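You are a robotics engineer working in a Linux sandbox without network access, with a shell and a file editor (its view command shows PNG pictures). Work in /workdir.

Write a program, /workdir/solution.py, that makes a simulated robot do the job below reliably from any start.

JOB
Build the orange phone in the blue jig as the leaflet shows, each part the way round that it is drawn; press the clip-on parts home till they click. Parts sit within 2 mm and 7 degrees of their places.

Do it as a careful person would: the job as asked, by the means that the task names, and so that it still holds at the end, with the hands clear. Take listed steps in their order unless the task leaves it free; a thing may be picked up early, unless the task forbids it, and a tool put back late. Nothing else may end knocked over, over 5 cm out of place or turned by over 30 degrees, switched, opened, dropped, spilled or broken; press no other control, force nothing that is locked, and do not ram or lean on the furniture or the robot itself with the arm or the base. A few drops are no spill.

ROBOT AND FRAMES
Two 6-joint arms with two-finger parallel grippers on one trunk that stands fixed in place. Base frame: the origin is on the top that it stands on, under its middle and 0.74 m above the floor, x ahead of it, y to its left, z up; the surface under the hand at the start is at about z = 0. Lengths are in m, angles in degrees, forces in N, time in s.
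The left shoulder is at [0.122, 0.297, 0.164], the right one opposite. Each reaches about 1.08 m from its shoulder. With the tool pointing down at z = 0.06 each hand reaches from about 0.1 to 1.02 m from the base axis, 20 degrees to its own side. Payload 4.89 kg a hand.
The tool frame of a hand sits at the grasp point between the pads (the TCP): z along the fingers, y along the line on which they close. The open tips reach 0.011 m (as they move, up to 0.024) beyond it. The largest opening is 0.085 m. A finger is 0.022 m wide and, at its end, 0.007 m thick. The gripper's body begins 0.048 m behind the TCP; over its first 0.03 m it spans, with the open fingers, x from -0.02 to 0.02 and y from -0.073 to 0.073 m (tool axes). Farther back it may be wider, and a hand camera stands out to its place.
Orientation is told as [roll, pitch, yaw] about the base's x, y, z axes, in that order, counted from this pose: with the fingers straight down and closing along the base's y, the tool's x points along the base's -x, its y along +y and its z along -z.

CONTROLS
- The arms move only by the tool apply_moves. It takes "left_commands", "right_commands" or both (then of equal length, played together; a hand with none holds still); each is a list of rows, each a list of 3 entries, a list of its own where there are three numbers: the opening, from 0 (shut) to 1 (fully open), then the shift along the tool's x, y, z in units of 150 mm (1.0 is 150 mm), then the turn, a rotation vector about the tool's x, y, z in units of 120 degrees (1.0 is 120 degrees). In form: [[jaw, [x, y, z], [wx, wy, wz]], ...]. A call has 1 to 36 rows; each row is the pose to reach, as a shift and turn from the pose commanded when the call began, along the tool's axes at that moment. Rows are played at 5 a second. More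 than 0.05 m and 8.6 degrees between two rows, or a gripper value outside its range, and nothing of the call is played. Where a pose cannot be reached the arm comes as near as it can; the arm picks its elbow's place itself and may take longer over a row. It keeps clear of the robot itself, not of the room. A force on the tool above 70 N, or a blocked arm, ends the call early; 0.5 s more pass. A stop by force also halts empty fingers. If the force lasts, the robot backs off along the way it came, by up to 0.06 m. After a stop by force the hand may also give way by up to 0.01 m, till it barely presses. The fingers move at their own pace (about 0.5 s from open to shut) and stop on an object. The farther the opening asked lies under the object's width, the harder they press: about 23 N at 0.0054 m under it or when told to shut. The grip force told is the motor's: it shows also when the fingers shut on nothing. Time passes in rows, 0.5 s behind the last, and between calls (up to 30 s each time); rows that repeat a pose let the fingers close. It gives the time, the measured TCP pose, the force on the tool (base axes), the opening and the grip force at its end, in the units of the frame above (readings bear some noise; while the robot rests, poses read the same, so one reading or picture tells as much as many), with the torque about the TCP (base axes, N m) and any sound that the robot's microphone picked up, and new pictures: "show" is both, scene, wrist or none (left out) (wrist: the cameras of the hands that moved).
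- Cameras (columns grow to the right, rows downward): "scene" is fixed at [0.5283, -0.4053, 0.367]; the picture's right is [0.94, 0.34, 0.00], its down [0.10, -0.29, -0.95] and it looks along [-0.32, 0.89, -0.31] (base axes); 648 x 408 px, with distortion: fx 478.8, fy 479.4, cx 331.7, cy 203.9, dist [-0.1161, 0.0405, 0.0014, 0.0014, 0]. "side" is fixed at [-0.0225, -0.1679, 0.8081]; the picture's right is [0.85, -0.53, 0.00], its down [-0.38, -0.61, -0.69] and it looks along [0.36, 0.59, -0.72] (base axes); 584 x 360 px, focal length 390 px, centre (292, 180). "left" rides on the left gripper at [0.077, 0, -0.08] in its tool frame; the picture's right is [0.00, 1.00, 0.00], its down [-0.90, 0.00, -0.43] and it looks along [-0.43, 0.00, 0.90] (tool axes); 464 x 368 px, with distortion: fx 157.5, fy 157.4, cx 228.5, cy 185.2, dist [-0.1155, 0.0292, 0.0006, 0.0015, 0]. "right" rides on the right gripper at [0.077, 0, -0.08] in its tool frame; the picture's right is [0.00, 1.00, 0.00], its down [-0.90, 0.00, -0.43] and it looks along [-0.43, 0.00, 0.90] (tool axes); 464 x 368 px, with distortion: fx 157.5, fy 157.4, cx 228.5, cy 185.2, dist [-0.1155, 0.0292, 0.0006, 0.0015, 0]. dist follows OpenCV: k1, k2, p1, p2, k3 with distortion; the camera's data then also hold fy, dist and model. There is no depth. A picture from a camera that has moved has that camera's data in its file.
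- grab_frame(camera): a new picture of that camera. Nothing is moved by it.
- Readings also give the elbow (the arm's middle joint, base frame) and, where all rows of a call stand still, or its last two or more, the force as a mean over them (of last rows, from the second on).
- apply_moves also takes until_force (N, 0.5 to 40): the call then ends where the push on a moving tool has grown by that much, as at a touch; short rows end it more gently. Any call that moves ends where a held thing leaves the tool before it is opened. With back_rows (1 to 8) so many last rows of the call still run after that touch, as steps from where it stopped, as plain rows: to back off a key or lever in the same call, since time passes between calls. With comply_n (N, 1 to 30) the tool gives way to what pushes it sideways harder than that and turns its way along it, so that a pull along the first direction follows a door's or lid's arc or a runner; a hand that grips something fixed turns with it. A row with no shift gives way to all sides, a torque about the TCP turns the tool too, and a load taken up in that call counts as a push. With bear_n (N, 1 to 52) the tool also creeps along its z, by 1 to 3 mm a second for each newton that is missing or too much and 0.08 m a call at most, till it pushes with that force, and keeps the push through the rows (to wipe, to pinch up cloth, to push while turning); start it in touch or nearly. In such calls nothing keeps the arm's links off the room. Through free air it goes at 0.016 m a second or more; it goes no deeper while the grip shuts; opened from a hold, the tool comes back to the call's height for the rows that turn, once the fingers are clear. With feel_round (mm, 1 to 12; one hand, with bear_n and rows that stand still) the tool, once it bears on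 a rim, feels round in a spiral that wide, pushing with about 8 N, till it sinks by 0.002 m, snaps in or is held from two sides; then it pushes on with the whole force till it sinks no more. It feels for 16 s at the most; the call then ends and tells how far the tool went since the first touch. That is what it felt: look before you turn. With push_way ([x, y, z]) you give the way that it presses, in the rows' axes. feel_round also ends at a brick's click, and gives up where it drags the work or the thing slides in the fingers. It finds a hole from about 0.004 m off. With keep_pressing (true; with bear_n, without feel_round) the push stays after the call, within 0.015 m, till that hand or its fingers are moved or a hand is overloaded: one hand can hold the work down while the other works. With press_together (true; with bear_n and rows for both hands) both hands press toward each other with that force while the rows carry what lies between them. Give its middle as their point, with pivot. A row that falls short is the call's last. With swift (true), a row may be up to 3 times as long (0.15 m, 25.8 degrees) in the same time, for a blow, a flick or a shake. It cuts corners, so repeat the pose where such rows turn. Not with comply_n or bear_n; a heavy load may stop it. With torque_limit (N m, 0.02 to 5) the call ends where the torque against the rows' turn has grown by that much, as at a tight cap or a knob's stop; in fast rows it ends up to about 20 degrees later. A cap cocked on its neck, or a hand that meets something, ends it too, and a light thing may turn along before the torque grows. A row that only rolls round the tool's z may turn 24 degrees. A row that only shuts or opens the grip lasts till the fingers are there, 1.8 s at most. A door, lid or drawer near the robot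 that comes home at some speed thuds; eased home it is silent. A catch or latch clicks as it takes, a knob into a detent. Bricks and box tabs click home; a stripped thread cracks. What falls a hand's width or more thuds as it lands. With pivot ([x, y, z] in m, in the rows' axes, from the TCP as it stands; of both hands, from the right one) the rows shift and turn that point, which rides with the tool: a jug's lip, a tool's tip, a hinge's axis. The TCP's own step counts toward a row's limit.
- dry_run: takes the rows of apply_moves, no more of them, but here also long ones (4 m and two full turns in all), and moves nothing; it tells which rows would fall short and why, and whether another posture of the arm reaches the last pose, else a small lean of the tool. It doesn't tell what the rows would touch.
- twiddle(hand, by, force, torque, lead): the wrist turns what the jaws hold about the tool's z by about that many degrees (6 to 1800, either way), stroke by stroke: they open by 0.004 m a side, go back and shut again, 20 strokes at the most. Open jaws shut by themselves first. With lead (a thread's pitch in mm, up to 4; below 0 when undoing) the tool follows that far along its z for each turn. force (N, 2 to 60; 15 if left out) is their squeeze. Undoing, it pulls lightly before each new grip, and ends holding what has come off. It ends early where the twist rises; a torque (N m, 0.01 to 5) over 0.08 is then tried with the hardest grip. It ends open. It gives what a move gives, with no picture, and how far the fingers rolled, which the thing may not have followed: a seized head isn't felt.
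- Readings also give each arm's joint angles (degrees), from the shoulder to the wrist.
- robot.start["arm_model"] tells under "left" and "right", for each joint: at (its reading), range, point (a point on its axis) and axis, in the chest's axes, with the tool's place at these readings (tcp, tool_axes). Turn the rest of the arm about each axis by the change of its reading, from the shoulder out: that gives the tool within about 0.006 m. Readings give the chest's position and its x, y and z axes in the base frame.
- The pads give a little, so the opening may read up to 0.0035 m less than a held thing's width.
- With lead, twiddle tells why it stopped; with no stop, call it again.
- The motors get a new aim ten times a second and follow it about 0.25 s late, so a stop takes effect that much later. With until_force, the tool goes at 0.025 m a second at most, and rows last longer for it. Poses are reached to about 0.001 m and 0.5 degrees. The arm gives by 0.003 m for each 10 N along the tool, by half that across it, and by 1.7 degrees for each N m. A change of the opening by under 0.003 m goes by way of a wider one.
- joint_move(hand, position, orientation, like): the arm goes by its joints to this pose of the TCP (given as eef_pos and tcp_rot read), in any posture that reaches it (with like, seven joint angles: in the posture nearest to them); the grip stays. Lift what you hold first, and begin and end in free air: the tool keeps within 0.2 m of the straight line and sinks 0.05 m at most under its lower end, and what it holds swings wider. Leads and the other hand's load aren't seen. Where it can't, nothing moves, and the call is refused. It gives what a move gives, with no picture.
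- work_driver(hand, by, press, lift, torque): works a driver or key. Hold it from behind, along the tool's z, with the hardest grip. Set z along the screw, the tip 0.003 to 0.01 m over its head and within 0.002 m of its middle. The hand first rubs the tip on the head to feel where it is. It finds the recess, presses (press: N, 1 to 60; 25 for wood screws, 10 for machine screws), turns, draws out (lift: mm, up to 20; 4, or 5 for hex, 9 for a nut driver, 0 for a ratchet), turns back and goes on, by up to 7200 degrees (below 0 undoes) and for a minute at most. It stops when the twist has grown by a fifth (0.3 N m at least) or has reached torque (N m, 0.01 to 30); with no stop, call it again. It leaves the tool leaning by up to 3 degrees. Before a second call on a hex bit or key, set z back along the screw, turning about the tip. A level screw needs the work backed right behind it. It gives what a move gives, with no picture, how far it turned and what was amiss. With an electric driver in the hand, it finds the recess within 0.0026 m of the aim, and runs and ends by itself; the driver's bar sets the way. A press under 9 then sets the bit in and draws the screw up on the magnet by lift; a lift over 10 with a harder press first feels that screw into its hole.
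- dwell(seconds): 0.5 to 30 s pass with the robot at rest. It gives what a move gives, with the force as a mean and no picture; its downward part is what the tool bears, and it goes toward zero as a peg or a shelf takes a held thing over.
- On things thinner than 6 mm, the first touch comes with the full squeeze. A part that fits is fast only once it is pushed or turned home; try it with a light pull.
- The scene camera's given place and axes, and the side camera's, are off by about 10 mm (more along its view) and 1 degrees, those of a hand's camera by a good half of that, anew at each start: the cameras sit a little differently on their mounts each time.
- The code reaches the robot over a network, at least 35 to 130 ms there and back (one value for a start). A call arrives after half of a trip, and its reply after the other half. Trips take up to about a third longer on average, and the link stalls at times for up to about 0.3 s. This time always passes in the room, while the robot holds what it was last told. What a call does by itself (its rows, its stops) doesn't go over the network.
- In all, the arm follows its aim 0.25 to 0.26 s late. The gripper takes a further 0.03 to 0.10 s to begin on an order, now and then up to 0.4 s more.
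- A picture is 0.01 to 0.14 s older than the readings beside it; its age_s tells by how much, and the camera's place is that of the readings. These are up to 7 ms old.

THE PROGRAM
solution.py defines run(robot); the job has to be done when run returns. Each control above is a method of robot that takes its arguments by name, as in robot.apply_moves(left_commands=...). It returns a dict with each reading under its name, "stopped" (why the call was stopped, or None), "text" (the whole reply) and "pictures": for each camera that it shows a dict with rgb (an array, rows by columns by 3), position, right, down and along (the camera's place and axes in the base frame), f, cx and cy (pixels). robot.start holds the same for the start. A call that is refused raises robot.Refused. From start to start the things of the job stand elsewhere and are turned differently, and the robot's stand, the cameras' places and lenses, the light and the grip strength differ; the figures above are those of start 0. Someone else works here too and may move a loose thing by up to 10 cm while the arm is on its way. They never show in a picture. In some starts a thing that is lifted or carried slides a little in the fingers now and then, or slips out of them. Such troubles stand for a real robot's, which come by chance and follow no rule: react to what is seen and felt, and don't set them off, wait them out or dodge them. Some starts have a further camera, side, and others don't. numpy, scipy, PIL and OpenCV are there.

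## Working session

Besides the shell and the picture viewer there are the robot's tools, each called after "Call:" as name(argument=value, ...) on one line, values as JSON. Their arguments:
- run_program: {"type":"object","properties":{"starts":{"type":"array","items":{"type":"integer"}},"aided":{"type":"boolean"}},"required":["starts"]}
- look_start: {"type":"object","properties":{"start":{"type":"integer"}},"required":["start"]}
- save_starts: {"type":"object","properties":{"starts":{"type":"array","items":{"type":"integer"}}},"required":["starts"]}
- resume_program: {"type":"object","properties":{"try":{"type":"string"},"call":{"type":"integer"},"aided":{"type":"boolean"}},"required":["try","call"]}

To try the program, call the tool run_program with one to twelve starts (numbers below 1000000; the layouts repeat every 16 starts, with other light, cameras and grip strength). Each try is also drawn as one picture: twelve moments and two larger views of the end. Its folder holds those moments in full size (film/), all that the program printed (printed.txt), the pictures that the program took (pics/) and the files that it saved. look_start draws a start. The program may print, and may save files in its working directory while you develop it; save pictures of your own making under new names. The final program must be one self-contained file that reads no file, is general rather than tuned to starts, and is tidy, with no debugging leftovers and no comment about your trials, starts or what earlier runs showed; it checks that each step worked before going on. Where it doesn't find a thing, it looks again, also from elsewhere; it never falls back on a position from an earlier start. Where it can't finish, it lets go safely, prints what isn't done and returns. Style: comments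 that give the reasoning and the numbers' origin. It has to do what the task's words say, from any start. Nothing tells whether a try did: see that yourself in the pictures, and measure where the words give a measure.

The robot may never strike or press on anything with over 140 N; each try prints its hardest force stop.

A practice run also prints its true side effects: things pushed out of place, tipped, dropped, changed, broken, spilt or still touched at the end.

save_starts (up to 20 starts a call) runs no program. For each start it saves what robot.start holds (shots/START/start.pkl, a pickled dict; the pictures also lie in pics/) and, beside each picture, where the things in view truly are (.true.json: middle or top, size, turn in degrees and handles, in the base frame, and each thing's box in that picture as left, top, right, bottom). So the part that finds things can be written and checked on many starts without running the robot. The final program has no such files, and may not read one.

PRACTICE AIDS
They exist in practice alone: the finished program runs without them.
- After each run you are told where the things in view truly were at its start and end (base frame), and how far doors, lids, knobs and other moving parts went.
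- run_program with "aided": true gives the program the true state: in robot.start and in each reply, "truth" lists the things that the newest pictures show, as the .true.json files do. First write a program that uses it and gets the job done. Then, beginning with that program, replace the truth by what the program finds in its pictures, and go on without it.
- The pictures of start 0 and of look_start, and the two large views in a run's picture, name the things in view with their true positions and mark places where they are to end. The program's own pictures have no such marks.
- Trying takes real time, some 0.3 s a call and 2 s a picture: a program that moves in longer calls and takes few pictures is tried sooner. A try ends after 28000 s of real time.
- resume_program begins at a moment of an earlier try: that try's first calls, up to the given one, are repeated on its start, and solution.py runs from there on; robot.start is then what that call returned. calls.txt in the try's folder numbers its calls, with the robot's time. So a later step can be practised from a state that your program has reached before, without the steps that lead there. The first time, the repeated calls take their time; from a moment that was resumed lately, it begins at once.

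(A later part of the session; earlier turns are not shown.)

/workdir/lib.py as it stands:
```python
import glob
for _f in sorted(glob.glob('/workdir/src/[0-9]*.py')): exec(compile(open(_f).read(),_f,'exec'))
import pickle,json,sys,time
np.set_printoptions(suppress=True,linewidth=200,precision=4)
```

```bash
cd /workdir && cat src/80_work.py
```

```text
# ----------------------------------------------------------------------------------------------
# Choosing how to take a part
# ----------------------------------------------------------------------------------------------
UNDER_PEDESTAL = 0.005      # a pedestal is 7 mm high, so the tips may reach this far below a part on it
FERRY = 4.0                 # the cost of setting a part down on the way, to take it anew


def alikes(pose, part, seat):
    """The poses that look the same as this one. The first is turned least from the seat, as it was laid out."""
    poses = [pose @ Frame(R=turn_z(turn)) for turn in range(0, 360, part.symmetry or 30)]
    return sorted(poses, key=lambda alike: abs(wrap(alike.yaw - seat.yaw)))


def cluttered(view, tool, width, on_bench):
    """The share of the ground under the open fingers that bears something, or is a tray's raised edge."""
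    share = 0.0
    for side in BOTH:
        under = tool([0, side * (width / 2 + PLAY + 0.004), fingertip(width)])
        image, valid = view.plan(Frame(under, turn_z(tool.yaw)), (13, 5), 2 * MM)
        strange = strangeness((image @ COLOUR_AXES).transpose(2, 0, 1)) > 35 ** 2
        share += np.mean(valid & (strange | on_bench & (tint(image)[..., 0] > -0.17))) / 2
    return share


def awkwardness(hand, tools, opening):
    """For each tool frame the cost of working there; infinite where the arm cannot come, or not from above."""
    gaps = np.minimum(hand.room_for(tools, opening), hand.room_for([tool.shifted(0.04 * UP) for tool in tools], opening))
    stretch = np.linalg.norm([tool.p[:2] - SHOULDER[:2] * [1, SIDE[hand.side]] for tool in tools], axis=1)
    # Leaned toward its camera, the hand has to keep that over the phone and the trays.
    fits = (gaps > 2 * MM) & [tool(CAMERA_ON_TOOL)[2] > 0.05 and tool.tilt < 46 for tool in tools]
    # Within the last 0.014 m the robot's own model of its body may be stricter than this one.
    tight = 40 * np.maximum(0, 0.02 - gaps) + 250 * np.maximum(0, 0.014 - gaps) + 2 * (gaps < 0.005)
    return np.where(fits, tight + 4 * np.maximum(0, stretch - 0.7), np.inf)


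class Plan:
    """A hand takes a part from this pose with this grip, to its seat or, as a ferry, to a better place."""

    def __init__(self, cost, hand, pose, grip, play, ferry):
        self.cost, self.hand, self.pose, self.grip, self.play, self.ferry = cost, hand, pose, grip, play, ferry
        self.tool = pose @ grip.tool


class Planner:
    """Finds one part and the best way to take it; what has failed before is tried last."""

    def __init__(self, finder, part, built):
        self.finder, self.part, self.relief = finder, part, Relief(built)
        self.hands = [hand for hand in finder.rig.hands.values() if hand.phone]
        self.grips = sorted(all_grips(part, self.relief), key=lambda grip: grip.cost)
        self.last_seen, self.failed = None, []

    def usable_grips(self, hand, pose):
        """Of each kind the best grip for which the fingers have room where the part lies, and their play."""
        if covers(FRAME, self.finder.jig.p, self.finder.jig.yaw, pose.p):
            in_phone = hand.phone.inverse() @ pose
            grips, play = [grip for grip in self.grips if self.relief.headroom(in_phone(grip.points)) > 0], RELEASE
        else:
            raised = self.part.thin and pose.p[2] - hand.bench > (TRAY_TOP + PEDESTAL_TOP) / 2
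            grips, play = [grip for grip in self.grips if grip.under <= (UNDER_PEDESTAL if raised else 1e-6 - SKIM)], PLAY
        return list({grip.kind: grip for grip in grips[::-1]}.values()), play

    def plans(self, hand, pose, view):
        seat, found = hand.phone @ self.part.place, []
        grips, play = self.usable_grips(hand, pose)
        poses = alikes(pose, self.part, seat) if play == PLAY else [pose]
        for grip in grips:
            tools = [alike @ grip.tool for alike in poses]
            *costs, at_seat = awkwardness(hand, tools + [seat @ grip.tool], grip.width + 2 * play)
            for alike, tool, cost in zip(poses, tools, costs):
                if cost == np.inf:
                    continue
                cost += 0.5 * (alike is not poses[0]) + 0.3 * np.linalg.norm(tool.p - hand.tool.p)
                cost += abs(wrap(tool.yaw - hand.tool.yaw)) / 900
                if view and play == PLAY:
                    cost += 8 * cluttered(view, tool, grip.width, pose.p[2] - hand.bench < TRAY_TOP / 2)
                for bad in self.failed:
                    if np.linalg.norm(bad.tool.p - tool.p) < 0.04:
                        cost += 2 * (tool.R[:, 1] @ bad.tool.R[:, 1]) ** 4
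                        cost += 2 * (bad.hand is hand and tool.R[:, 0] @ bad.tool.R[:, 0] > 0.9)
                found.append(Plan(cost + grip.cost + at_seat, hand, alike, grip, play, False))
                if grip.under < 0 or play == PLAY:
                    found.append(Plan(cost + grip.weakness + self.grips[0].cost - self.grips[0].weakness + FERRY,
                                      hand, alike, grip, play, True))
        return [plan for plan in found if plan.cost < np.inf]

    def prospect(self, pose):
        """What it would cost to bring the part straight to its seat from this pose."""
        return min((plan.cost for hand in self.hands for plan in self.plans(hand, pose, None) if not plan.ferry), default=99)

    def best(self, plans):
        """The cheapest of these plans for which the other arm can get out of the way."""
        for plan in sorted(plans, key=lambda plan: plan.cost)[:40]:
            hand, ends = plan.hand, [plan.tool] + [plan.hand.phone @ self.part.place @ plan.grip.tool] * (not plan.ferry)
            hull = hand_hull(plan.grip.width + 2 * plan.play)
            if all(hand.other.parks(posture(hand.side, [end, end.shifted(0.05 * UP)], hull)[0]) for end in ends):
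                return plan
        return None

    def choose_at(self, point, yaw):
        """The plan for the part near this point, or None if it is not there.

        The hand that takes it has to measure it itself; which hand is best may change with what is seen.
        """
        hands, seen = list(self.hands), {}
        latest = Frame([*point[:2], PEDESTAL_TOP], turn_z(yaw)), None
        while hands:
            plans = [plan for hand in hands for plan in self.plans(hand, *seen.get(hand, latest))]
            for plan in plans:
                plan.cost += 0.7 * (plan.hand not in seen)
            plan = self.best(plans)
            if plan and plan.hand in seen:
                return plan
            if seen and not plan:
                break
            hand = plan.hand if plan else max(hands, key=lambda hand: SIDE[hand.side] * point[1])
            try:
                latest = seen[hand] = self.finder.inspect(hand, self.part, point)
            except Trouble as trouble:
                print(f"  {trouble}")
                hands.remove(hand)
                continue
            if not latest:
                return None
            point = on_level(latest[0])
            self.last_seen = (point, latest[0].yaw)
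        if seen:
            raise Trouble("no hand can take it from where it lies")
        return None

    def choose(self):
        for point, yaw in self.finder.whereabouts(self.part, self.last_seen):
            plan = self.choose_at(point, yaw)
            if plan:
                return plan
        return None


# ----------------------------------------------------------------------------------------------
# Building the phone
# ----------------------------------------------------------------------------------------------
SQUEEZE = 0.005         # the opening asked for lies this far under the part's width, which gives about 20 N
ATTEMPTS = 7


def confirm(hand, grip):
    """A held part keeps the pads within about 1 mm of its width."""
    if not -1.5 * MM < hand.opening - grip.width < 1.8 * MM:
        raise Trouble(f"the fingers stand {hand.opening / MM:.1f} mm apart instead of {grip.width / MM:.1f}")


class Fitter:
    """Brings one part from wherever it is to its place in the phone."""

    def __init__(self, finder, part, built):
        self.rig, self.finder, self.part, self.built = finder.rig, finder, part, built
        self.planner = Planner(finder, part, built)
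        self.held = None        # the part's pose in the tool's axes while it is carried
        self.doubted = None

    def sight(self, plan):
        """A last look from just above the part, since someone may have moved it meanwhile."""
        now, compared = fit([plan.hand.look()], self.part.shape, plan.pose, "xy", SOFTS[1:])
        print(f"  hover {(plan.pose.inverse() @ now).p / MM} expl {agreement(compared):.2f}")  #D
        # From here steel can look just like the tray, so a place that was measured twice is believed.
        twice = self.doubted and np.linalg.norm(self.doubted.p - plan.pose.p) < 0.002
        if not twice and (agreement(compared) < 0.1 or np.linalg.norm(now.p - plan.pose.p) > 0.003):
            self.doubted = plan.pose
            self.planner.failed.remove(plan)
            raise Trouble("it does not show where it was seen")

    def pick(self, plan):
        hand, grip, out = plan.hand, plan.grip, plan.pose.R[:, 2]
        hand.jaw = min(hand.jaw, grip.width + 2 * plan.play)     # the fingers open only where they have room
        hand.travel(plan.tool.shifted(0.018 * out), [plan.tool])
        hand.jaw = grip.width + 2 * plan.play
        self.sight(plan)
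        tool = hand.lower(plan.tool, out)
        hand.settle(tool, (0.8, 0.6, 0.25))
        # Closing centres the part between the pads and turns it square to them.
        held, wanted = hand.tool.inverse() @ plan.pose.shifted(tool.p - plan.tool.p), grip.tool.inverse()
        held = Frame([held.p[0], wanted.p[1], held.p[2]], wanted.R)
        hand.set_jaw(grip.width - SQUEEZE)
        print(f"  grip c{grip.closing} l{grip.lean} d {grip.depth / MM:.1f} short {grip.short / MM:.1f} cost {plan.cost:.1f} ferry {plan.ferry} {hand.side}: w {(hand.opening - grip.width) / MM:.1f} f {hand.reading('gripper_force')} {hand.force}")  #D
        confirm(hand, grip)
        # No part weighs 1 N; a tray or the phone that came along would pull with 2 N or more.
        stopped = hand.rows([hand.aim.shifted(height * MM * out) for height in (1.5, 4, 4, 4, 4)])
        print(f"  lift {hand.force}")  #D
        if stopped or hand.force[2] < -1.8:
            hand.rows([tool])
            raise Trouble("it does not come up by itself")
        self.held = held
        ends = np.abs(self.part.shape.points).max(0)
        hand.load = [[*held(ends * [i, j, 0.5]), 0.005] for i, j in CORNERS]
        hand.rise(0.022, out)
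        self.check_hold(plan)

    def check_hold(self, plan):
        """Makes sure that the part is still between the pads and has not slid along them."""
        hand, part = plan.hand, self.part
        view = hand.look()
        confirm(hand, plan.grip)
        expected = view.tool @ self.held
        pose, (compared,) = fit([view], part.shape, expected, "yx"[plan.grip.closing // 90 % 2], SOFTS[1:])
        slid = np.linalg.norm(pose.p - expected.p)
        print(f"  in hand {(expected.inverse() @ pose).p / MM} expl {compared.explained:.2f} w {(hand.opening - plan.grip.width) / MM:.1f} f {hand.reading('gripper_force')}")  #D
        # This one slanted view, half hidden by the fingers, is good to about 2 mm.
        if compared.explained > 0.4 and slid > 2.5 * MM:
            self.held = view.tool.inverse() @ pose
            raise Trouble(f"it has slid by {slid / MM:.1f} mm in the fingers")

    def set_down(self, plan, goal, hover, careful=False):
        """Lets the held part down onto what is under the goal pose, from this height on by feel, and lets go."""
        hand, tool = plan.hand, goal @ self.held.inverse()
        hand.travel(tool.shifted((hover + 0.012) * UP), [tool])
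        if careful:
            self.check_hold(plan)
        hand.settle(hand.lower(tool.shifted(hover * UP)), (0.3, 0.3, 0.8) if careful else (0.8, 0.8, 1.2))
        confirm(hand, plan.grip)
        hand.bear(2, int(1.5 * hover / MM) + 5)     # at 2 N it creeps 0.7 mm a row
        if hand.force[2] < 0.8:
            hand.bear(2, 5)
        print(f"  down {(goal.inverse() @ hand.tool @ self.held).p / MM} {hand.force} {self.rig.sounds}")  #D
        self.let_go(plan)
        hand.rise(hover + 0.012)

    def let_go(self, plan):
        pose = plan.hand.tool @ self.held
        self.planner.last_seen, self.held, plan.hand.load = (on_level(pose), pose.yaw), None, []
        plan.hand.set_jaw(plan.grip.width + 2 * RELEASE)

    def put_aside(self, plan):
        """Sets the held part down where it can be taken again, turned to suit the next grip."""
        hand = plan.hand
        if plan.grip.under < 0:
            choices = ([Frame(spot, turn_z(hand.phone.yaw + turn)) for turn in range(0, 360, 45)]
                       for spot in self.finder.bare_spots(hand, self.part.shape.reach + 0.025))
        else:
            # From the bench a thin part could not be taken up again, so it goes back where it was.
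            # Turned by 20 degrees, it still overhangs its pedestal where the pads take it.
            choices = [[plan.pose @ Frame(R=turn_z(turn)) for turn in ((20, -20) if plan.ferry else (0,))]]
        for goals in choices:
            costs = awkwardness(hand, [goal @ self.held.inverse() for goal in goals], plan.grip.width + 2 * RELEASE)
            costs = [cost + self.planner.prospect(goal) if cost < np.inf else cost for cost, goal in zip(costs, goals)]
            if min(costs) < np.inf:
                return self.set_down(plan, goals[int(np.argmin(costs))], 0.006)
        raise Trouble("there is no spot to set it down on")

    def check_seat(self, hand):
        """Looks whether the part lies in its place; returns where the phone shows."""
        part, seat = self.part, hand.phone @ self.part.place
        view = self.rig.look_at(seat([0, 0, part.shape.level]), CLOSE + 0.3 * part.shape.reach, hands=[hand])
        if not view:
            return hand.phone
        phone, _ = fit([view], assembly(self.built + [part]), hand.phone, "xyZ", SOFTS[1:])
        phone = phone if np.linalg.norm(phone.p - hand.phone.p) < 2 * MM else hand.phone
        seat = phone @ part.place
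        pose, (compared,) = fit([view], part.shape, seat, "xy" + "Z" * bool(part.symmetry), SOFTS[1:])
        off = seat.inverse() @ pose
        print(f"  placed {off.p[:2] / MM} {off.yaw:.1f} expl {compared.explained:.2f}; phone {(hand.phone.inverse() @ phone).p[:2] / MM} {(hand.phone.inverse() @ phone).yaw:.2f} {self.rig.sounds}")  #D
        # Dark parts hardly show against the phone; for them the touch that follows has to tell.
        if compared.explained > 0.35 and (np.linalg.norm(off.p) > 1.5 * MM or abs(off.yaw) > 6) and not self.rig.clicked:
            raise Trouble(f"it lies {np.linalg.norm(off.p) / MM:.1f} mm and {abs(off.yaw):.0f} degrees off its place")
        return phone

    def come_over(self, hand, spot):
        """Brings the shut fingertips to 5 mm over a spot of the seated part; returns the tool that touches it."""
        costs, tools = zip(*[(cost, hand.phone @ tool) for cost, tool in press_tools(self.part, spot, self.planner.relief)])
        costs += awkwardness(hand, tools, 0.0) + [abs(wrap(tool.yaw - hand.tool.yaw)) / 300 for tool in tools]
        hand.jaw = 0.0
        for tool in [tools[index] for index in np.argsort(costs)[:4] if costs[index] < np.inf]:
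            try:
                hand.travel(tool.shifted(0.018 * UP), [tool])
                hand.settle(hand.lower(tool.shifted(0.005 * UP)), (0.8, 0.8, 1.2))
                return tool
            except Trouble as trouble:
                print(f"  pressing another way: {trouble}")
                hand.rise(0.015)
        raise Trouble("the fingers cannot get over it")

    def press(self, hand):
        """Feels the part's height with the shut fingertips, and presses it till it is home."""
        part = self.part
        for spot in part.presses:
            tool = self.come_over(hand, spot)
            hand.bear(2, 13)
            for force in (5, 10, 18, 30):       # the clips take about 10 N at most
                hand.bear(force, 4)
                proud = (hand.tool.p - tool.p)[2]
                print(f"  press {hand.force[2]:.0f}N: {proud / MM:.2f} {self.rig.sounds}")  #D
                home = self.rig.clicked and force >= 10 if part.clips else proud < MM
                if home or not -2 * MM < proud < 3.5 * MM:
                    break
            hand.rise(0.02)
            # The walls of the pockets are 2 mm high, and the arm reads heights to about 0.5 mm.
            if not self.rig.clicked and not -1.4 * MM < proud < MM:
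                raise Trouble(f"its top feels {proud / MM:+.1f} mm off its height")
        if part.clips and not self.rig.clicked:
            raise Trouble("it does not click")

    def recover(self, plan):
        """After a trouble: what is still held is set down where it can be taken again, and the hand comes up."""
        hand = plan.hand
        try:
            if self.held:
                confirm(hand, plan.grip)
                self.put_aside(plan)
        except Trouble as trouble:
            print(f"  {trouble}")
            if plan.grip.width - hand.opening < 1.5 * MM:
                for _ in range(4):      # down to whatever lies under it
                    if hand.force[2] < 0.8:
                        hand.bear(2, 36)
            self.let_go(plan)
        if hand.jaw < hand.opening - MM:
            hand.set_jaw(hand.opening + 2 * RELEASE)
        if hand.tool.p[2] < TRAVEL_HEIGHT - 0.01:
            hand.rise(0.03)

    def attempt(self, plan):
        """One go at the part. Returns whether it is home."""
        hand, part = plan.hand, self.part
        self.planner.failed.append(plan)
        self.rig.sounds = []
        self.pick(plan)
        if plan.ferry:
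            self.put_aside(plan)
            return False
        self.set_down(plan, hand.phone @ part.place, max(part.shape.height + MM, plan.grip.short + 3 * MM), careful=True)
        phone = self.check_seat(hand)
        self.press(hand)
        # The frame has 0.5 mm of play in the jig, and one view measures it to about 0.3 mm.
        change = offset(phone, hand.phone) * (0.4 if self.built else 1)
        for each in self.planner.hands:
            each.phone = nudged(each.phone, change)
        return True

    def fit_in(self):
        """Brings the part home, trying again from wherever it then is. Returns whether that worked."""
        for _ in range(ATTEMPTS):
            plan = None
            try:
                plan = self.planner.choose()
                if not plan:
                    print(f"  the {self.part.name} is not to be found")
                    return False
                if self.attempt(plan):
                    return True
            except Trouble as trouble:
                print(f"  {self.part.name}: {trouble}")
                if plan:
                    self.recover(plan)
                    if self.part.clips and self.rig.clicked:    # it is fast, and must not be pulled at
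                        return True
        return False


def withdraw(rig):
    """Lets go of anything still held, and takes both hands up and away from the work."""
    for hand in rig.hands.values():
        try:
            if hand.jaw < hand.opening - MM:
                hand.set_jaw(hand.opening + 2 * RELEASE)
            if hand.tool.p[2] < TRAVEL_HEIGHT:
                hand.rise(0.03)
            for height in (0.25, 0.18):
                goal = hand.tool.shifted((height - hand.tool.p[2]) * UP)
                path = hand.tool.p[2] < height - 0.03 and hand.path_to(goal)
                if path:
                    hand.follow(path)
        except (Trouble, rig.robot.Refused) as trouble:
            print(f"  {trouble}")


def run(robot):
    rig, built = Rig(robot), []
    try:
        finder = Finder(rig)
        finder.start()
        # Later parts would cover a missing one, so the work ends at the first that does not go in.
        for part in PARTS:
            if not Fitter(finder, part, built).fit_in():
                break
            built.append(finder.wanted.pop(0))
            print(f"{part.name}: in place" + ", clicked home" * part.clips)
    except (Trouble, robot.Refused) as trouble:
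        print(f"stopping: {trouble}")
    withdraw(rig)
    missing = [part.name for part in PARTS if part not in built]
    print("Not done: " + ", ".join(missing) if missing else "The phone is built.")
```

```bash
cd /workdir && cat devwrap.py dev.py v/ed.py && cat e_thin.py | head -120
```

```text
import pickle, time, sys, builtins, traceback
np.set_printoptions(suppress=True, linewidth=200, precision=2)
TAG, CALLS, RESUME = ['survey'], [0], None
_LOGF = open('log.txt', 'a')
def print(*a, **k):
    builtins.print(*a, file=_LOGF, flush=True)
def say(*a):
    builtins.print(*a); print(*a)
_take_in = Hand.take_in
def _logged(self, picture):
    f = sys._getframe(1); names = []
    while f and len(names) < 5: names.append(f.f_code.co_name); f = f.f_back
    pic = dict(picture); pic['rgb'] = cv2.imencode('.png', np.asarray(picture['rgb'], np.uint8))[1]
    entry = dict(tag=TAG[0], by=names, side=self.side, opening=self.opening, pic=pic, mount=(self.mount.error.p, self.mount.error.R), time=self.rig.reply['time_s'])
    with open('views.pkl', 'ab') as fh: pickle.dump(entry, fh)
    return _take_in(self, picture)
Hand.take_in = _logged
class Counting:
    def __init__(self, robot): self._r = robot; self.start = robot.start; self.Refused = robot.Refused
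    def __getattr__(self, name):
        def call(**kw):
            CALLS[0] += 1
            r = getattr(self._r, name)(**kw)
            with open('replies.pkl', 'ab') as fh: pickle.dump((CALLS[0], TAG[0], kw, {k: v for k, v in r.items() if k not in ('pictures', 'text')}), fh)
            odd = [l for l in r['text'].splitlines() if not l.startswith(('time_s', 'left_', 'right_', 'chest', 'head pan', 'stops so far', 'hardest press', 'heard: snap')) and 'joints allow' not in l and 'as much as was asked' not in l]
            if odd: print('   >>', CALLS[0], ' / '.join(odd)[:300])
            return r
        return call
_rig_init = Rig.__init__
Rig.__init__ = lambda self, robot: _rig_init(self, Counting(robot))
def checkpoint(name, finder, built):
    rig = finder.rig
    st = dict(calls=CALLS[0], built=[p.name for p in built], room=rig.room.solids, jig=(finder.jig.p, finder.jig.R),
              leads={p.name: l for p, l in finder.leads.items()}, walls=(finder.side_wall, finder.back_wall, finder.leaflet.p, finder.leaflet.R),
              hands={s: dict(mount=(h.mount.error.p, h.mount.error.R), bench=h.bench, phone=(h.phone.p, h.phone.R), bias=h.bias, jaw=h.jaw, aim=(h.aim.p, h.aim.R)) for s, h in rig.hands.items() if h.phone})
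    try: allst = pickle.load(open('ck.pkl', 'rb'))
    except FileNotFoundError: allst = {}
    allst[name] = st; pickle.dump(allst, open('ck.pkl', 'wb')); print(f'== {name}: call {CALLS[0]} t {rig.reply["time_s"]:.0f} cpu {time.process_time():.0f}')
def restore(robot, run, name):
    st = pickle.load(open(f'/workdir/runs/{run}/ck.pkl', 'rb'))[name]; CALLS[0] = st['calls']
    rig = Rig(robot); finder = Finder.__new__(Finder); finder.rig = rig; finder.jig = Frame(*st['jig']); rig.room.solids = st['room']
    finder.side_wall, finder.back_wall = st['walls'][:2]; finder.leaflet = Frame(*st['walls'][2:]); finder.overview = []; finder.known = {}
    for s, d in st['hands'].items():
        h = rig.hands[s]; h.mount.error = Frame(*d['mount']); h.mount.known = True; h.bench = d['bench']; h.phone = Frame(*d['phone']); h.bias = d['bias']; h.jaw = d['jaw']; h.aim = Frame(*d['aim'])
    with open(f'/workdir/runs/{run}/views.pkl', 'rb') as fh:
        for _ in range(16):
            e = pickle.load(fh); pic = dict(e['pic']); pic['rgb'] = cv2.imdecode(pic['rgb'], 1)
            finder.overview.append(View(pic, rig.hands[e['side']].mount, e['side'], e['opening']))
    built = [p for p in PARTS if p.name in st['built']]
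    finder.wanted = [p for p in PARTS if p not in built]; finder.leads = {p: st['leads'][p.name] for p in finder.wanted}
    return finder, built
def true_thing(rig, name):
    tr = rig.reply.get('truth') or []; tr = tr.get('things', tr) if isinstance(tr, dict) else tr
    t = [t for t in tr if t['name'].endswith(name.replace('camera cover', 'bezel'))]
    return t[0] if t else None
_hold, _seat, _fit_in = Fitter.check_hold, Fitter.check_seat, Fitter.fit_in
def _hold2(self, plan):
    hand, held = plan.hand, self.held
    try: return _hold(self, plan)
    finally:
        t = true_thing(self.rig, self.part.name)
        if t: print('      T in hand', ((hand.tool @ held).inverse()(t['centre']) * 1e3).round(1), f"yaw {wrap(t['yaw'] - (hand.tool @ held).yaw, self.part.symmetry or 1):.0f} tilt {t.get('tilt')}")
def _seat2(self, hand):
    try: return _seat(self, hand)
    finally:
        t = true_thing(self.rig, self.part.name); f = true_thing(self.rig, 'phone frame')
        if t and f:
            F = Frame(f['centre'], turn_z(f['yaw']))
            print('      T placed', ((F.inverse()(t['centre']) - self.part.place.p) * 1e3).round(1), f"yaw {wrap(t['yaw'] - f['yaw']):.0f} tilt {t.get('tilt')}")
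def _fit_in2(self):
    if not self.built and not RESUME: checkpoint('jig', self.finder, [])
    TAG[0] = self.part.name
    ok = _fit_in(self)
    checkpoint(self.part.name, self.finder, self.built + [self.part] * ok)
    return ok
Fitter.check_hold, Fitter.check_seat, Fitter.fit_in = _hold2, _seat2, _fit_in2
_run = run
def run(robot):
    try:
        if RESUME:
            finder, built = restore(robot, *RESUME)
            for part in list(finder.wanted):
                if not Fitter(finder, part, built).fit_in(): break
                built.append(finder.wanted.pop(0))
            withdraw(finder.rig); print('Not done:', [p.name for p in finder.wanted])
        else: _run(robot)
    except Exception: say(traceback.format_exc()[-900:])
    lines = open('log.txt').read().splitlines(); names = tuple('  ' + p.name + ':' for p in PARTS)
    odd = [l[:150] for l in lines if l.startswith(names + ('stopping',)) or 'leant' in l or 'to be found' in l]
    builtins.print('\n'.join(odd[:8] + lines[-1:]))
from lib import *
from PIL import Image
def save(name,im,scale=1,interp=cv2.INTER_CUBIC):
    im=np.clip(im,0,255).astype(np.uint8)
    if scale!=1: im=cv2.resize(im,None,fx=scale,fy=scale,interpolation=interp)
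    Image.fromarray(im).save('/workdir/v/'+name+'.png')
def tile(ims,cols,pad=2):
    h=max(i.shape[0] for i in ims)+pad; w=max(i.shape[1] for i in ims)+pad
    rows=(len(ims)+cols-1)//cols
    out=np.zeros((rows*h,cols*w,3),np.float32)
    for k,i in enumerate(ims):
        if i.ndim==2: i=np.repeat(i[...,None],3,2)
        out[k//cols*h:k//cols*h+i.shape[0],k%cols*w:k%cols*w+i.shape[1]]=i
    return out
def label(im,text,at=(2,12),col=(255,255,0),s=0.4):
    im=np.ascontiguousarray(np.clip(im,0,255).astype(np.uint8)); cv2.putText(im,text,at,0,s,col,1,cv2.LINE_AA); return im
def startof(s): return pickle.load(open(f'/workdir/shots/{s}/start.pkl','rb'))
def views_of(path,mounts=None,tags=None):
    mounts=mounts or {s:Mount() for s in SIDE}
    out=[]
    for tag,side,r in pickle.load(open(path,'rb')):
        if tags is None or tag in tags:
            v=View(r['pictures'][side],mounts[side],side,r[side+'_gripper_width']); v.tag=tag; v.reply=r; out.append(v)
    return out
def mount9():
    m=Mount(); m.error=Frame(np.array([3.42,-8.44,2.32])*MM,turn_by([-0.17,-0.04,-0.36])); m.known=True
    return {'right':m,'left':Mount()}
def ortho(V,F,size,st,n=6,steep=0.0,power=2):
    g=[]
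    for v in V:
        d=unit(v.camera.p-F.p)@F.R[:,2]
        g.append(v.grain(F.p) if d>steep else 1)
    idx=np.argsort(g)[:n]
    acc=np.zeros((*size,3));W=np.zeros(size)
    for i in idx:
        if g[i]>=1: continue
        im,ok=V[i].plan(F,size,st); w=ok/(g[i]*1e3)**power
        acc+=im*w[...,None];W+=w
    return acc/(W[...,None]+1e-9)
def crop(v,p,r=0.015,out=200):
    c=v.project(np.array(p)); d=np.linalg.norm(np.array(p)-v.camera.p)
    half=max(np.abs(v.project(np.array(p)+r*v.camera.R[:,:2].T)-c).max(),6)
    s=out/2/half
    M=np.array([[s,0,out/2-s*c[0]],[0,s,out/2-s*c[1]]])
    return cv2.warpAffine(v.image,M,(out,out),flags=cv2.INTER_CUBIC)
P9={'jack':(0.273,-0.345,.018),'earpiece':(0.335,-0.345,.018),'finger':(0.397,-0.344,.017),'selfie':(0.459,-0.344,.018),
       'copper':(0.459,-0.282,.017),'motor':(0.397,-0.282,.018),'camcover':(0.335,-0.283,.018),'speaker':(0.273,-0.283,.018),
       'maincam':(0.272,-0.221,.018),'square':(0.334,-0.221,.017),'pedestal':(0.397,-0.221,.013),'wide':(0.458,-0.22,.018),
       'card':(0.147,-0.117,.004),'port':(0.282,0.143,.016)}
def gridded(im,st,every=5,gain=1):
    """im rows along x, cols along y -> shown with x to the right, y up"""
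    im=np.clip(im.transpose(1,0,2)[::-1]*gain,0,255).astype(np.uint8).copy(); H,W=im.shape[:2]
    px=lambda x:(W-1)/2+x*MM/st; py=lambda y:(H-1)/2-y*MM/st
    for x in range(-120,121,every):
        for y in range(-120,121,every):
            c=(int(round(px(x))),int(round(py(y))))
            if 0<=c[0]<W and 0<=c[1]<H: cv2.circle(im,c,1,(0,255,255) if x%10==0 and y%10==0 else (255,255,255),-1 )
        if x%10==0: im=label(im,str(x),(int(px(x))-8,H-3),s=0.35); im=label(im,str(x),(1,int(py(x))+4),s=0.35)
    return im
def sweep(V,F,size,st,zs,n=8):
    g=[v.grain(F.p) if unit(v.camera.p-F.p)[2]>0.6 else 1 for v in V]; idx=[i for i in np.argsort(g)[:n] if g[i]<1.0e-3]
    out=[]
    for z in zs:
        ims=[];oks=[]
        for i in idx:
            im,ok=V[i].plan(Frame([*F.p[:2],z],F.R),size,st); im=np.log(im+10); im=cv2.GaussianBlur(im,(0,0),0.3e-3/st)-cv2.GaussianBlur(im,(0,0),1e-3/st); ims.append(im*ok[...,None])
        out.append((np.sum(ims,0)**2).sum()/(np.array(ims)**2).sum()/len(idx))
    return zs[np.argmax(out)],max(out),len(idx)
def loadviews(run,tag=None,final=True):
    out=[]; fh=open(f'/workdir/runs/{run}/views.pkl','rb'); E=[]
    while True:
        try: E.append(pickle.load(fh))
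        except EOFError: break
    mounts={}
    for e in E:
        m=mounts.setdefault(e['side'],Mount()); m.error=Frame(*e['mount']); m.known=True
    try:
        for side,h in list(ck(run).values())[-1]['hands'].items(): mounts.setdefault(side,Mount()).error=Frame(*h['mount'])
    except FileNotFoundError: pass
    for e in E:
        if tag is None or e['tag']==tag or e['tag'] in (tag if isinstance(tag,(list,tuple)) else ()):
            pic=dict(e['pic']); pic['rgb']=cv2.imdecode(pic['rgb'],1)
            v=View(pic,mounts[e['side']],e['side'],e['opening']); v.tag=e['tag']; v.by=e['by']; v.time=e['time']; out.append(v)
    return out
def ck(run): return pickle.load(open(f'/workdir/runs/{run}/ck.pkl','rb'))
def rundir(n): return glob.glob(f'/workdir/runs/{n:03d}_*')[0].split('/')[-1]
BY={p.name:p for p in PARTS}
def replies(run):
    fh=open(f'/workdir/runs/{run}/replies.pkl','rb'); E=[]
    while True:
        try: E.append(pickle.load(fh))
        except EOFError: return E
def trace(run,lo,hi,name=None):
    for n,tag,kw,r in replies(run):
        if lo<=n<=hi:
            side='left' if 'left_commands' in kw else 'right'; rows=kw.get(side+'_commands',[])
            T=Frame(r[side+'_eef_pos'],Rotation.from_euler('xyz',r[side+'_tcp_rot'],degrees=True).as_matrix()@DOWN)
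            tr=r.get('truth') or []; tr=tr.get('things',tr) if isinstance(tr,dict) else tr
            t=[t for t in tr if t['name'].endswith(name or tag)]
            rel=f"rel {(T.inverse()(t[0]['centre'])*1e3).round(1)} yaw {wrap(t[0]['yaw']-T.yaw):.0f} tilt {t[0].get('tilt')}" if t else ''
            print(n,side[0],len(rows),{k:v for k,v in kw.items() if 'commands' not in k and k!='push_way'},f"t{r['time_s']:.1f}",(T.p*1e3).round(1),f"w{r[side+'_gripper_width']*1e3:.1f} f{r[side+'_gripper_force']}",np.array(r[side+'_force']),rel,(r['stopped'] or '')[:16])
def unpack(d):
    if not d: return None
    v=View.__new__(View); v.image=d['image'].astype(np.float32); v.focal=d['focal']; v.centre=d['centre']; v.distortion=d['distortion']; v.stated=Frame(*d['stated'])
    v.mount=Mount(); v.mount.error=Frame(*d['mount']); v.mount.known=True; v.side=d['side']; v.opening=d['opening']; v.tool=v.stated@STATED_CAMERA.inverse(); v._free=None
    return v
def loadpairs(path='/workdir/v/pairs.pkl'):
    D=pickle.load(open(path,'rb'))
    for d in D: d['views']=[unpack(v) for v in d['views']]; d['hover']=unpack(d['hover']); d['part']=BY[d['name']]; d['c']=np.array(d['true']['centre'])
    return D
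def sub(path, old, new):
    path='/workdir/src/'+path if '/' not in path else path
    s=open(path).read(); assert s.count(old)==1,(path,old[:80],s.count(old)); open(path,'w').write(s.replace(old,new))

BY = {p.name: p for p in PARTS}
def true_pose(hand, name):
    t = true_thing(hand.rig, name); return t
def rel(hand, name):
    t = true_thing(hand.rig, name)
    return f"rel {(hand.tool.inverse()(t['centre']) * 1e3).round(1)} foot {t['foot_top_z'][0]} tilt {t['tilt']} yaw {t['yaw']}" if t else 'no truth'
def to_bench(finder, part, carries=0):
    f = Fitter(finder, part, []); TAG[0] = part.name
    plan = f.planner.choose(); f.planner.failed.append(plan); f.pick(plan); hand = plan.hand
    home = hand.tool.shifted((0.08 - hand.tool.p[2]) * UP)
    over = hand.phone @ part.place @ plan.grip.tool; over = over.shifted((0.08 - over.p[2]) * UP)
    for k in range(carries):
        hand.go(home if k % 2 else over); hand.look(); say('  carry', k, rel(hand, part.name), hand.opening)
    spot = np.array([0.2, 0.06, hand.bench] if part is PARTS[0] else [0.43, 0.08, hand.bench])
    goals = [Frame(spot, turn_z(t)) for t in (90, 270)]
    costs = [sum(awkwardness(hand, [g @ f.held.inverse(), g @ Frame(R=turn_z(90)) @ f.held.inverse()], 0.08)) for g in goals]
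    goal = goals[int(np.argmin(costs))]
    f.set_down(plan, goal, 0.008)
    return hand, goal
def flat_try(finder, hand, part, pose, centre, width, closings, steps, press=3, floor=0.0, play=4):
    seen = finder.inspect(hand, part, on_level(pose))
    if not seen: say('   not seen'); return pose
    pose = seen[0]; width *= MM
    tools = [pose @ nip_frame([centre[0] * MM, centre[1] * MM, floor * MM], c, 0, width + 2 * play * MM) for c in closings]
    tool = tools[int(np.argmin(awkwardness(hand, tools, width + 0.008) + [abs(wrap(t.yaw - hand.tool.yaw)) / 900 for t in tools]))]
    hand.jaw = width + 2 * play * MM
    hand.travel(tool.shifted(0.018 * UP)); hand.look()
    hand.settle(hand.lower(tool.shifted(0.003 * UP)), (0.8, 0.5, 1.0))
    hand.bear(2, 10)
    if press > 2: hand.bear(press, 6)
    z0 = hand.tool.p[2]; out = [f"touch {(z0 - tool.p[2]) / MM:.1f} F {hand.force[2]:.0f}"]
    for s in steps:
        hand.set_jaw(width + s * MM)
        out.append(f"[{s}: w {(hand.opening - width) / MM:.1f} f {hand.reading('gripper_force')} dz {(hand.tool.p[2] - z0) / MM:.1f} F {hand.force[2]:.0f}]")
    hand.rise(0.015); hand.hold(3)
    say(f"{part.name} {centre} w{width / MM:.1f} press {press}:", *out, f"-> w {(hand.opening - width) / MM:.1f}", rel(hand, part.name))
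    hand.bear(2, 26); hand.set_jaw(width + 0.006); hand.rise(0.03)
    return pose
def guarded(f, *a, **k):
    try: return f(*a, **k)
    except Trouble as t:
        say('  !!', t); a[1].set_jaw(a[1].opening + 0.004); a[1].rise(0.03); return a[3]

def flip(hand, part, spot, l1, l2, speed, s=0.0):
    hand.rig.look_at(spot + [0, 0, 0.005], 0.15, hands=[hand]); t = true_thing(hand.rig, part.name)
    if not t: say('  no truth'); return spot
    c, (foot, top) = np.array(t['centre']), t['foot_top_z']; c[2] = hand.bench
    if 20 < t['tilt'] < 160: say('  on its side'); return None
    best = []
    for closing in range(0, 360, 90 if part.symmetry else 30):
        w = part.sides[closing // 90 % 2]
        a = Frame(c, turn_z(t['yaw'])) @ nip_frame(turn_z(closing + 90) @ [s * MM * np.sign(l1), 0, SKIM], closing, l1, w)
        b = Frame(c, turn_z(t['yaw'])) @ nip_frame([0, 0, 0.003], closing, l2, w)
        gap = min(hand.room_for([a, b, a.shifted(0.06 * UP), b.shifted(0.06 * UP)], w + 0.008))
        low = min((posture(hand.side, [x], hand_hull(w))[0][0, 17:45] @ [0, 0, 1, -1]).min() for x in (a, b))
        best.append((min(gap, 0.03) + min(low, 0.03) + 0.3 * w * -1, gap, low, w, a, b))
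    _, gap, low, w, a, b = max(best, key=lambda x: x[0])
    if gap < 0.005 or low < 0.02: say('  no room', gap, low); return None
    hand.jaw = w + 0.008
    hand.travel(a.shifted(0.018 * UP)); hand.settle(hand.lower(a), (0.8, 0.6, 0.3)); hand.set_jaw(w - SQUEEZE)
    got = hand.opening - w
    hand.load = [[0, 0, 0.02, 0.005]]
    hand.rise(0.03); hand.travel(b.shifted(0.02 * UP)); hand.load = []
    hand.rows([b.shifted(0.01 * UP), b, b])
    held = hand.opening - w
    way = unit((hand.tool.R[:, 2] * [-1, -1, 0])) * (1 if l2 > 0 else 1)
    start = hand.aim; step = speed / 5 * way
    back = start.inverse()
    rows = [[j / FULL_OPENING, np.round((back @ start.shifted(k * step)).p / 0.15, 7).tolist(), [0, 0, 0]] for k, j in ((0.5, hand.jaw), (1.5, w + 0.012), (2.5, w + 0.012), (3, w + 0.012))]
    hand.rig.reply = hand.rig.robot.apply_moves(**{hand.side + '_commands': rows}); hand.jaw = w + 0.012; hand.aim = hand.tool
    hand.rise(0.04); t2 = true_thing(hand.rig, part.name)
    went = np.array(t2['centre']) - c
    say(f"{part.name} {l1}->{l2} v {speed} w {w / MM:.1f} got {got / MM:.1f} {held / MM:.1f}: tilt {t['tilt']} -> {t2['tilt']} went {went @ way / MM:.0f} of {3 * speed / 5 / MM:.0f}, aside {np.cross(way, went)[2] / MM:.0f}; gap {gap:.3f} low {low:.3f}")
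    return np.array([*t2['centre'][:2], 0])
def run(robot):
    finder, built = restore(robot, '031_start49', 'jig')
    try:
        part = BY['phone frame']; hand, pose = to_bench(finder, part)
        for args in (((0, 0), 62, (90, 270), (-5,), 2, 0), ((-3, 0), 54.9, (90, 270), (-5,), 2, 3.3), ((-3, 0), 54.9, (90, 270), (1.5, -1.5, -5), 8, 3.3)):
            pose = guarded(flat_try, finder, hand, part, pose, *args)
        part = BY['main board']; hand, pose = to_bench(finder, part)
        for args in (((-1.4, 8), 34.85, (0, 180), (-5,), 2, 1.2, 2), ((-1.4, 8), 34.85, (0, 180), (1.5, -1.5, -5), 8, 1.2, 2), ((-10.5, 27), 16.7, (0, 180), (-5,), 2, 1.2, 2), ((-10.5, 27), 16.7, (0, 180), (1.5, -1.5, -5), 8, 1.2, 2)):
            pose = guarded(flat_try, finder, hand, part, pose, *args)
    except Exception: say(traceback.format_exc()[-900:])
```

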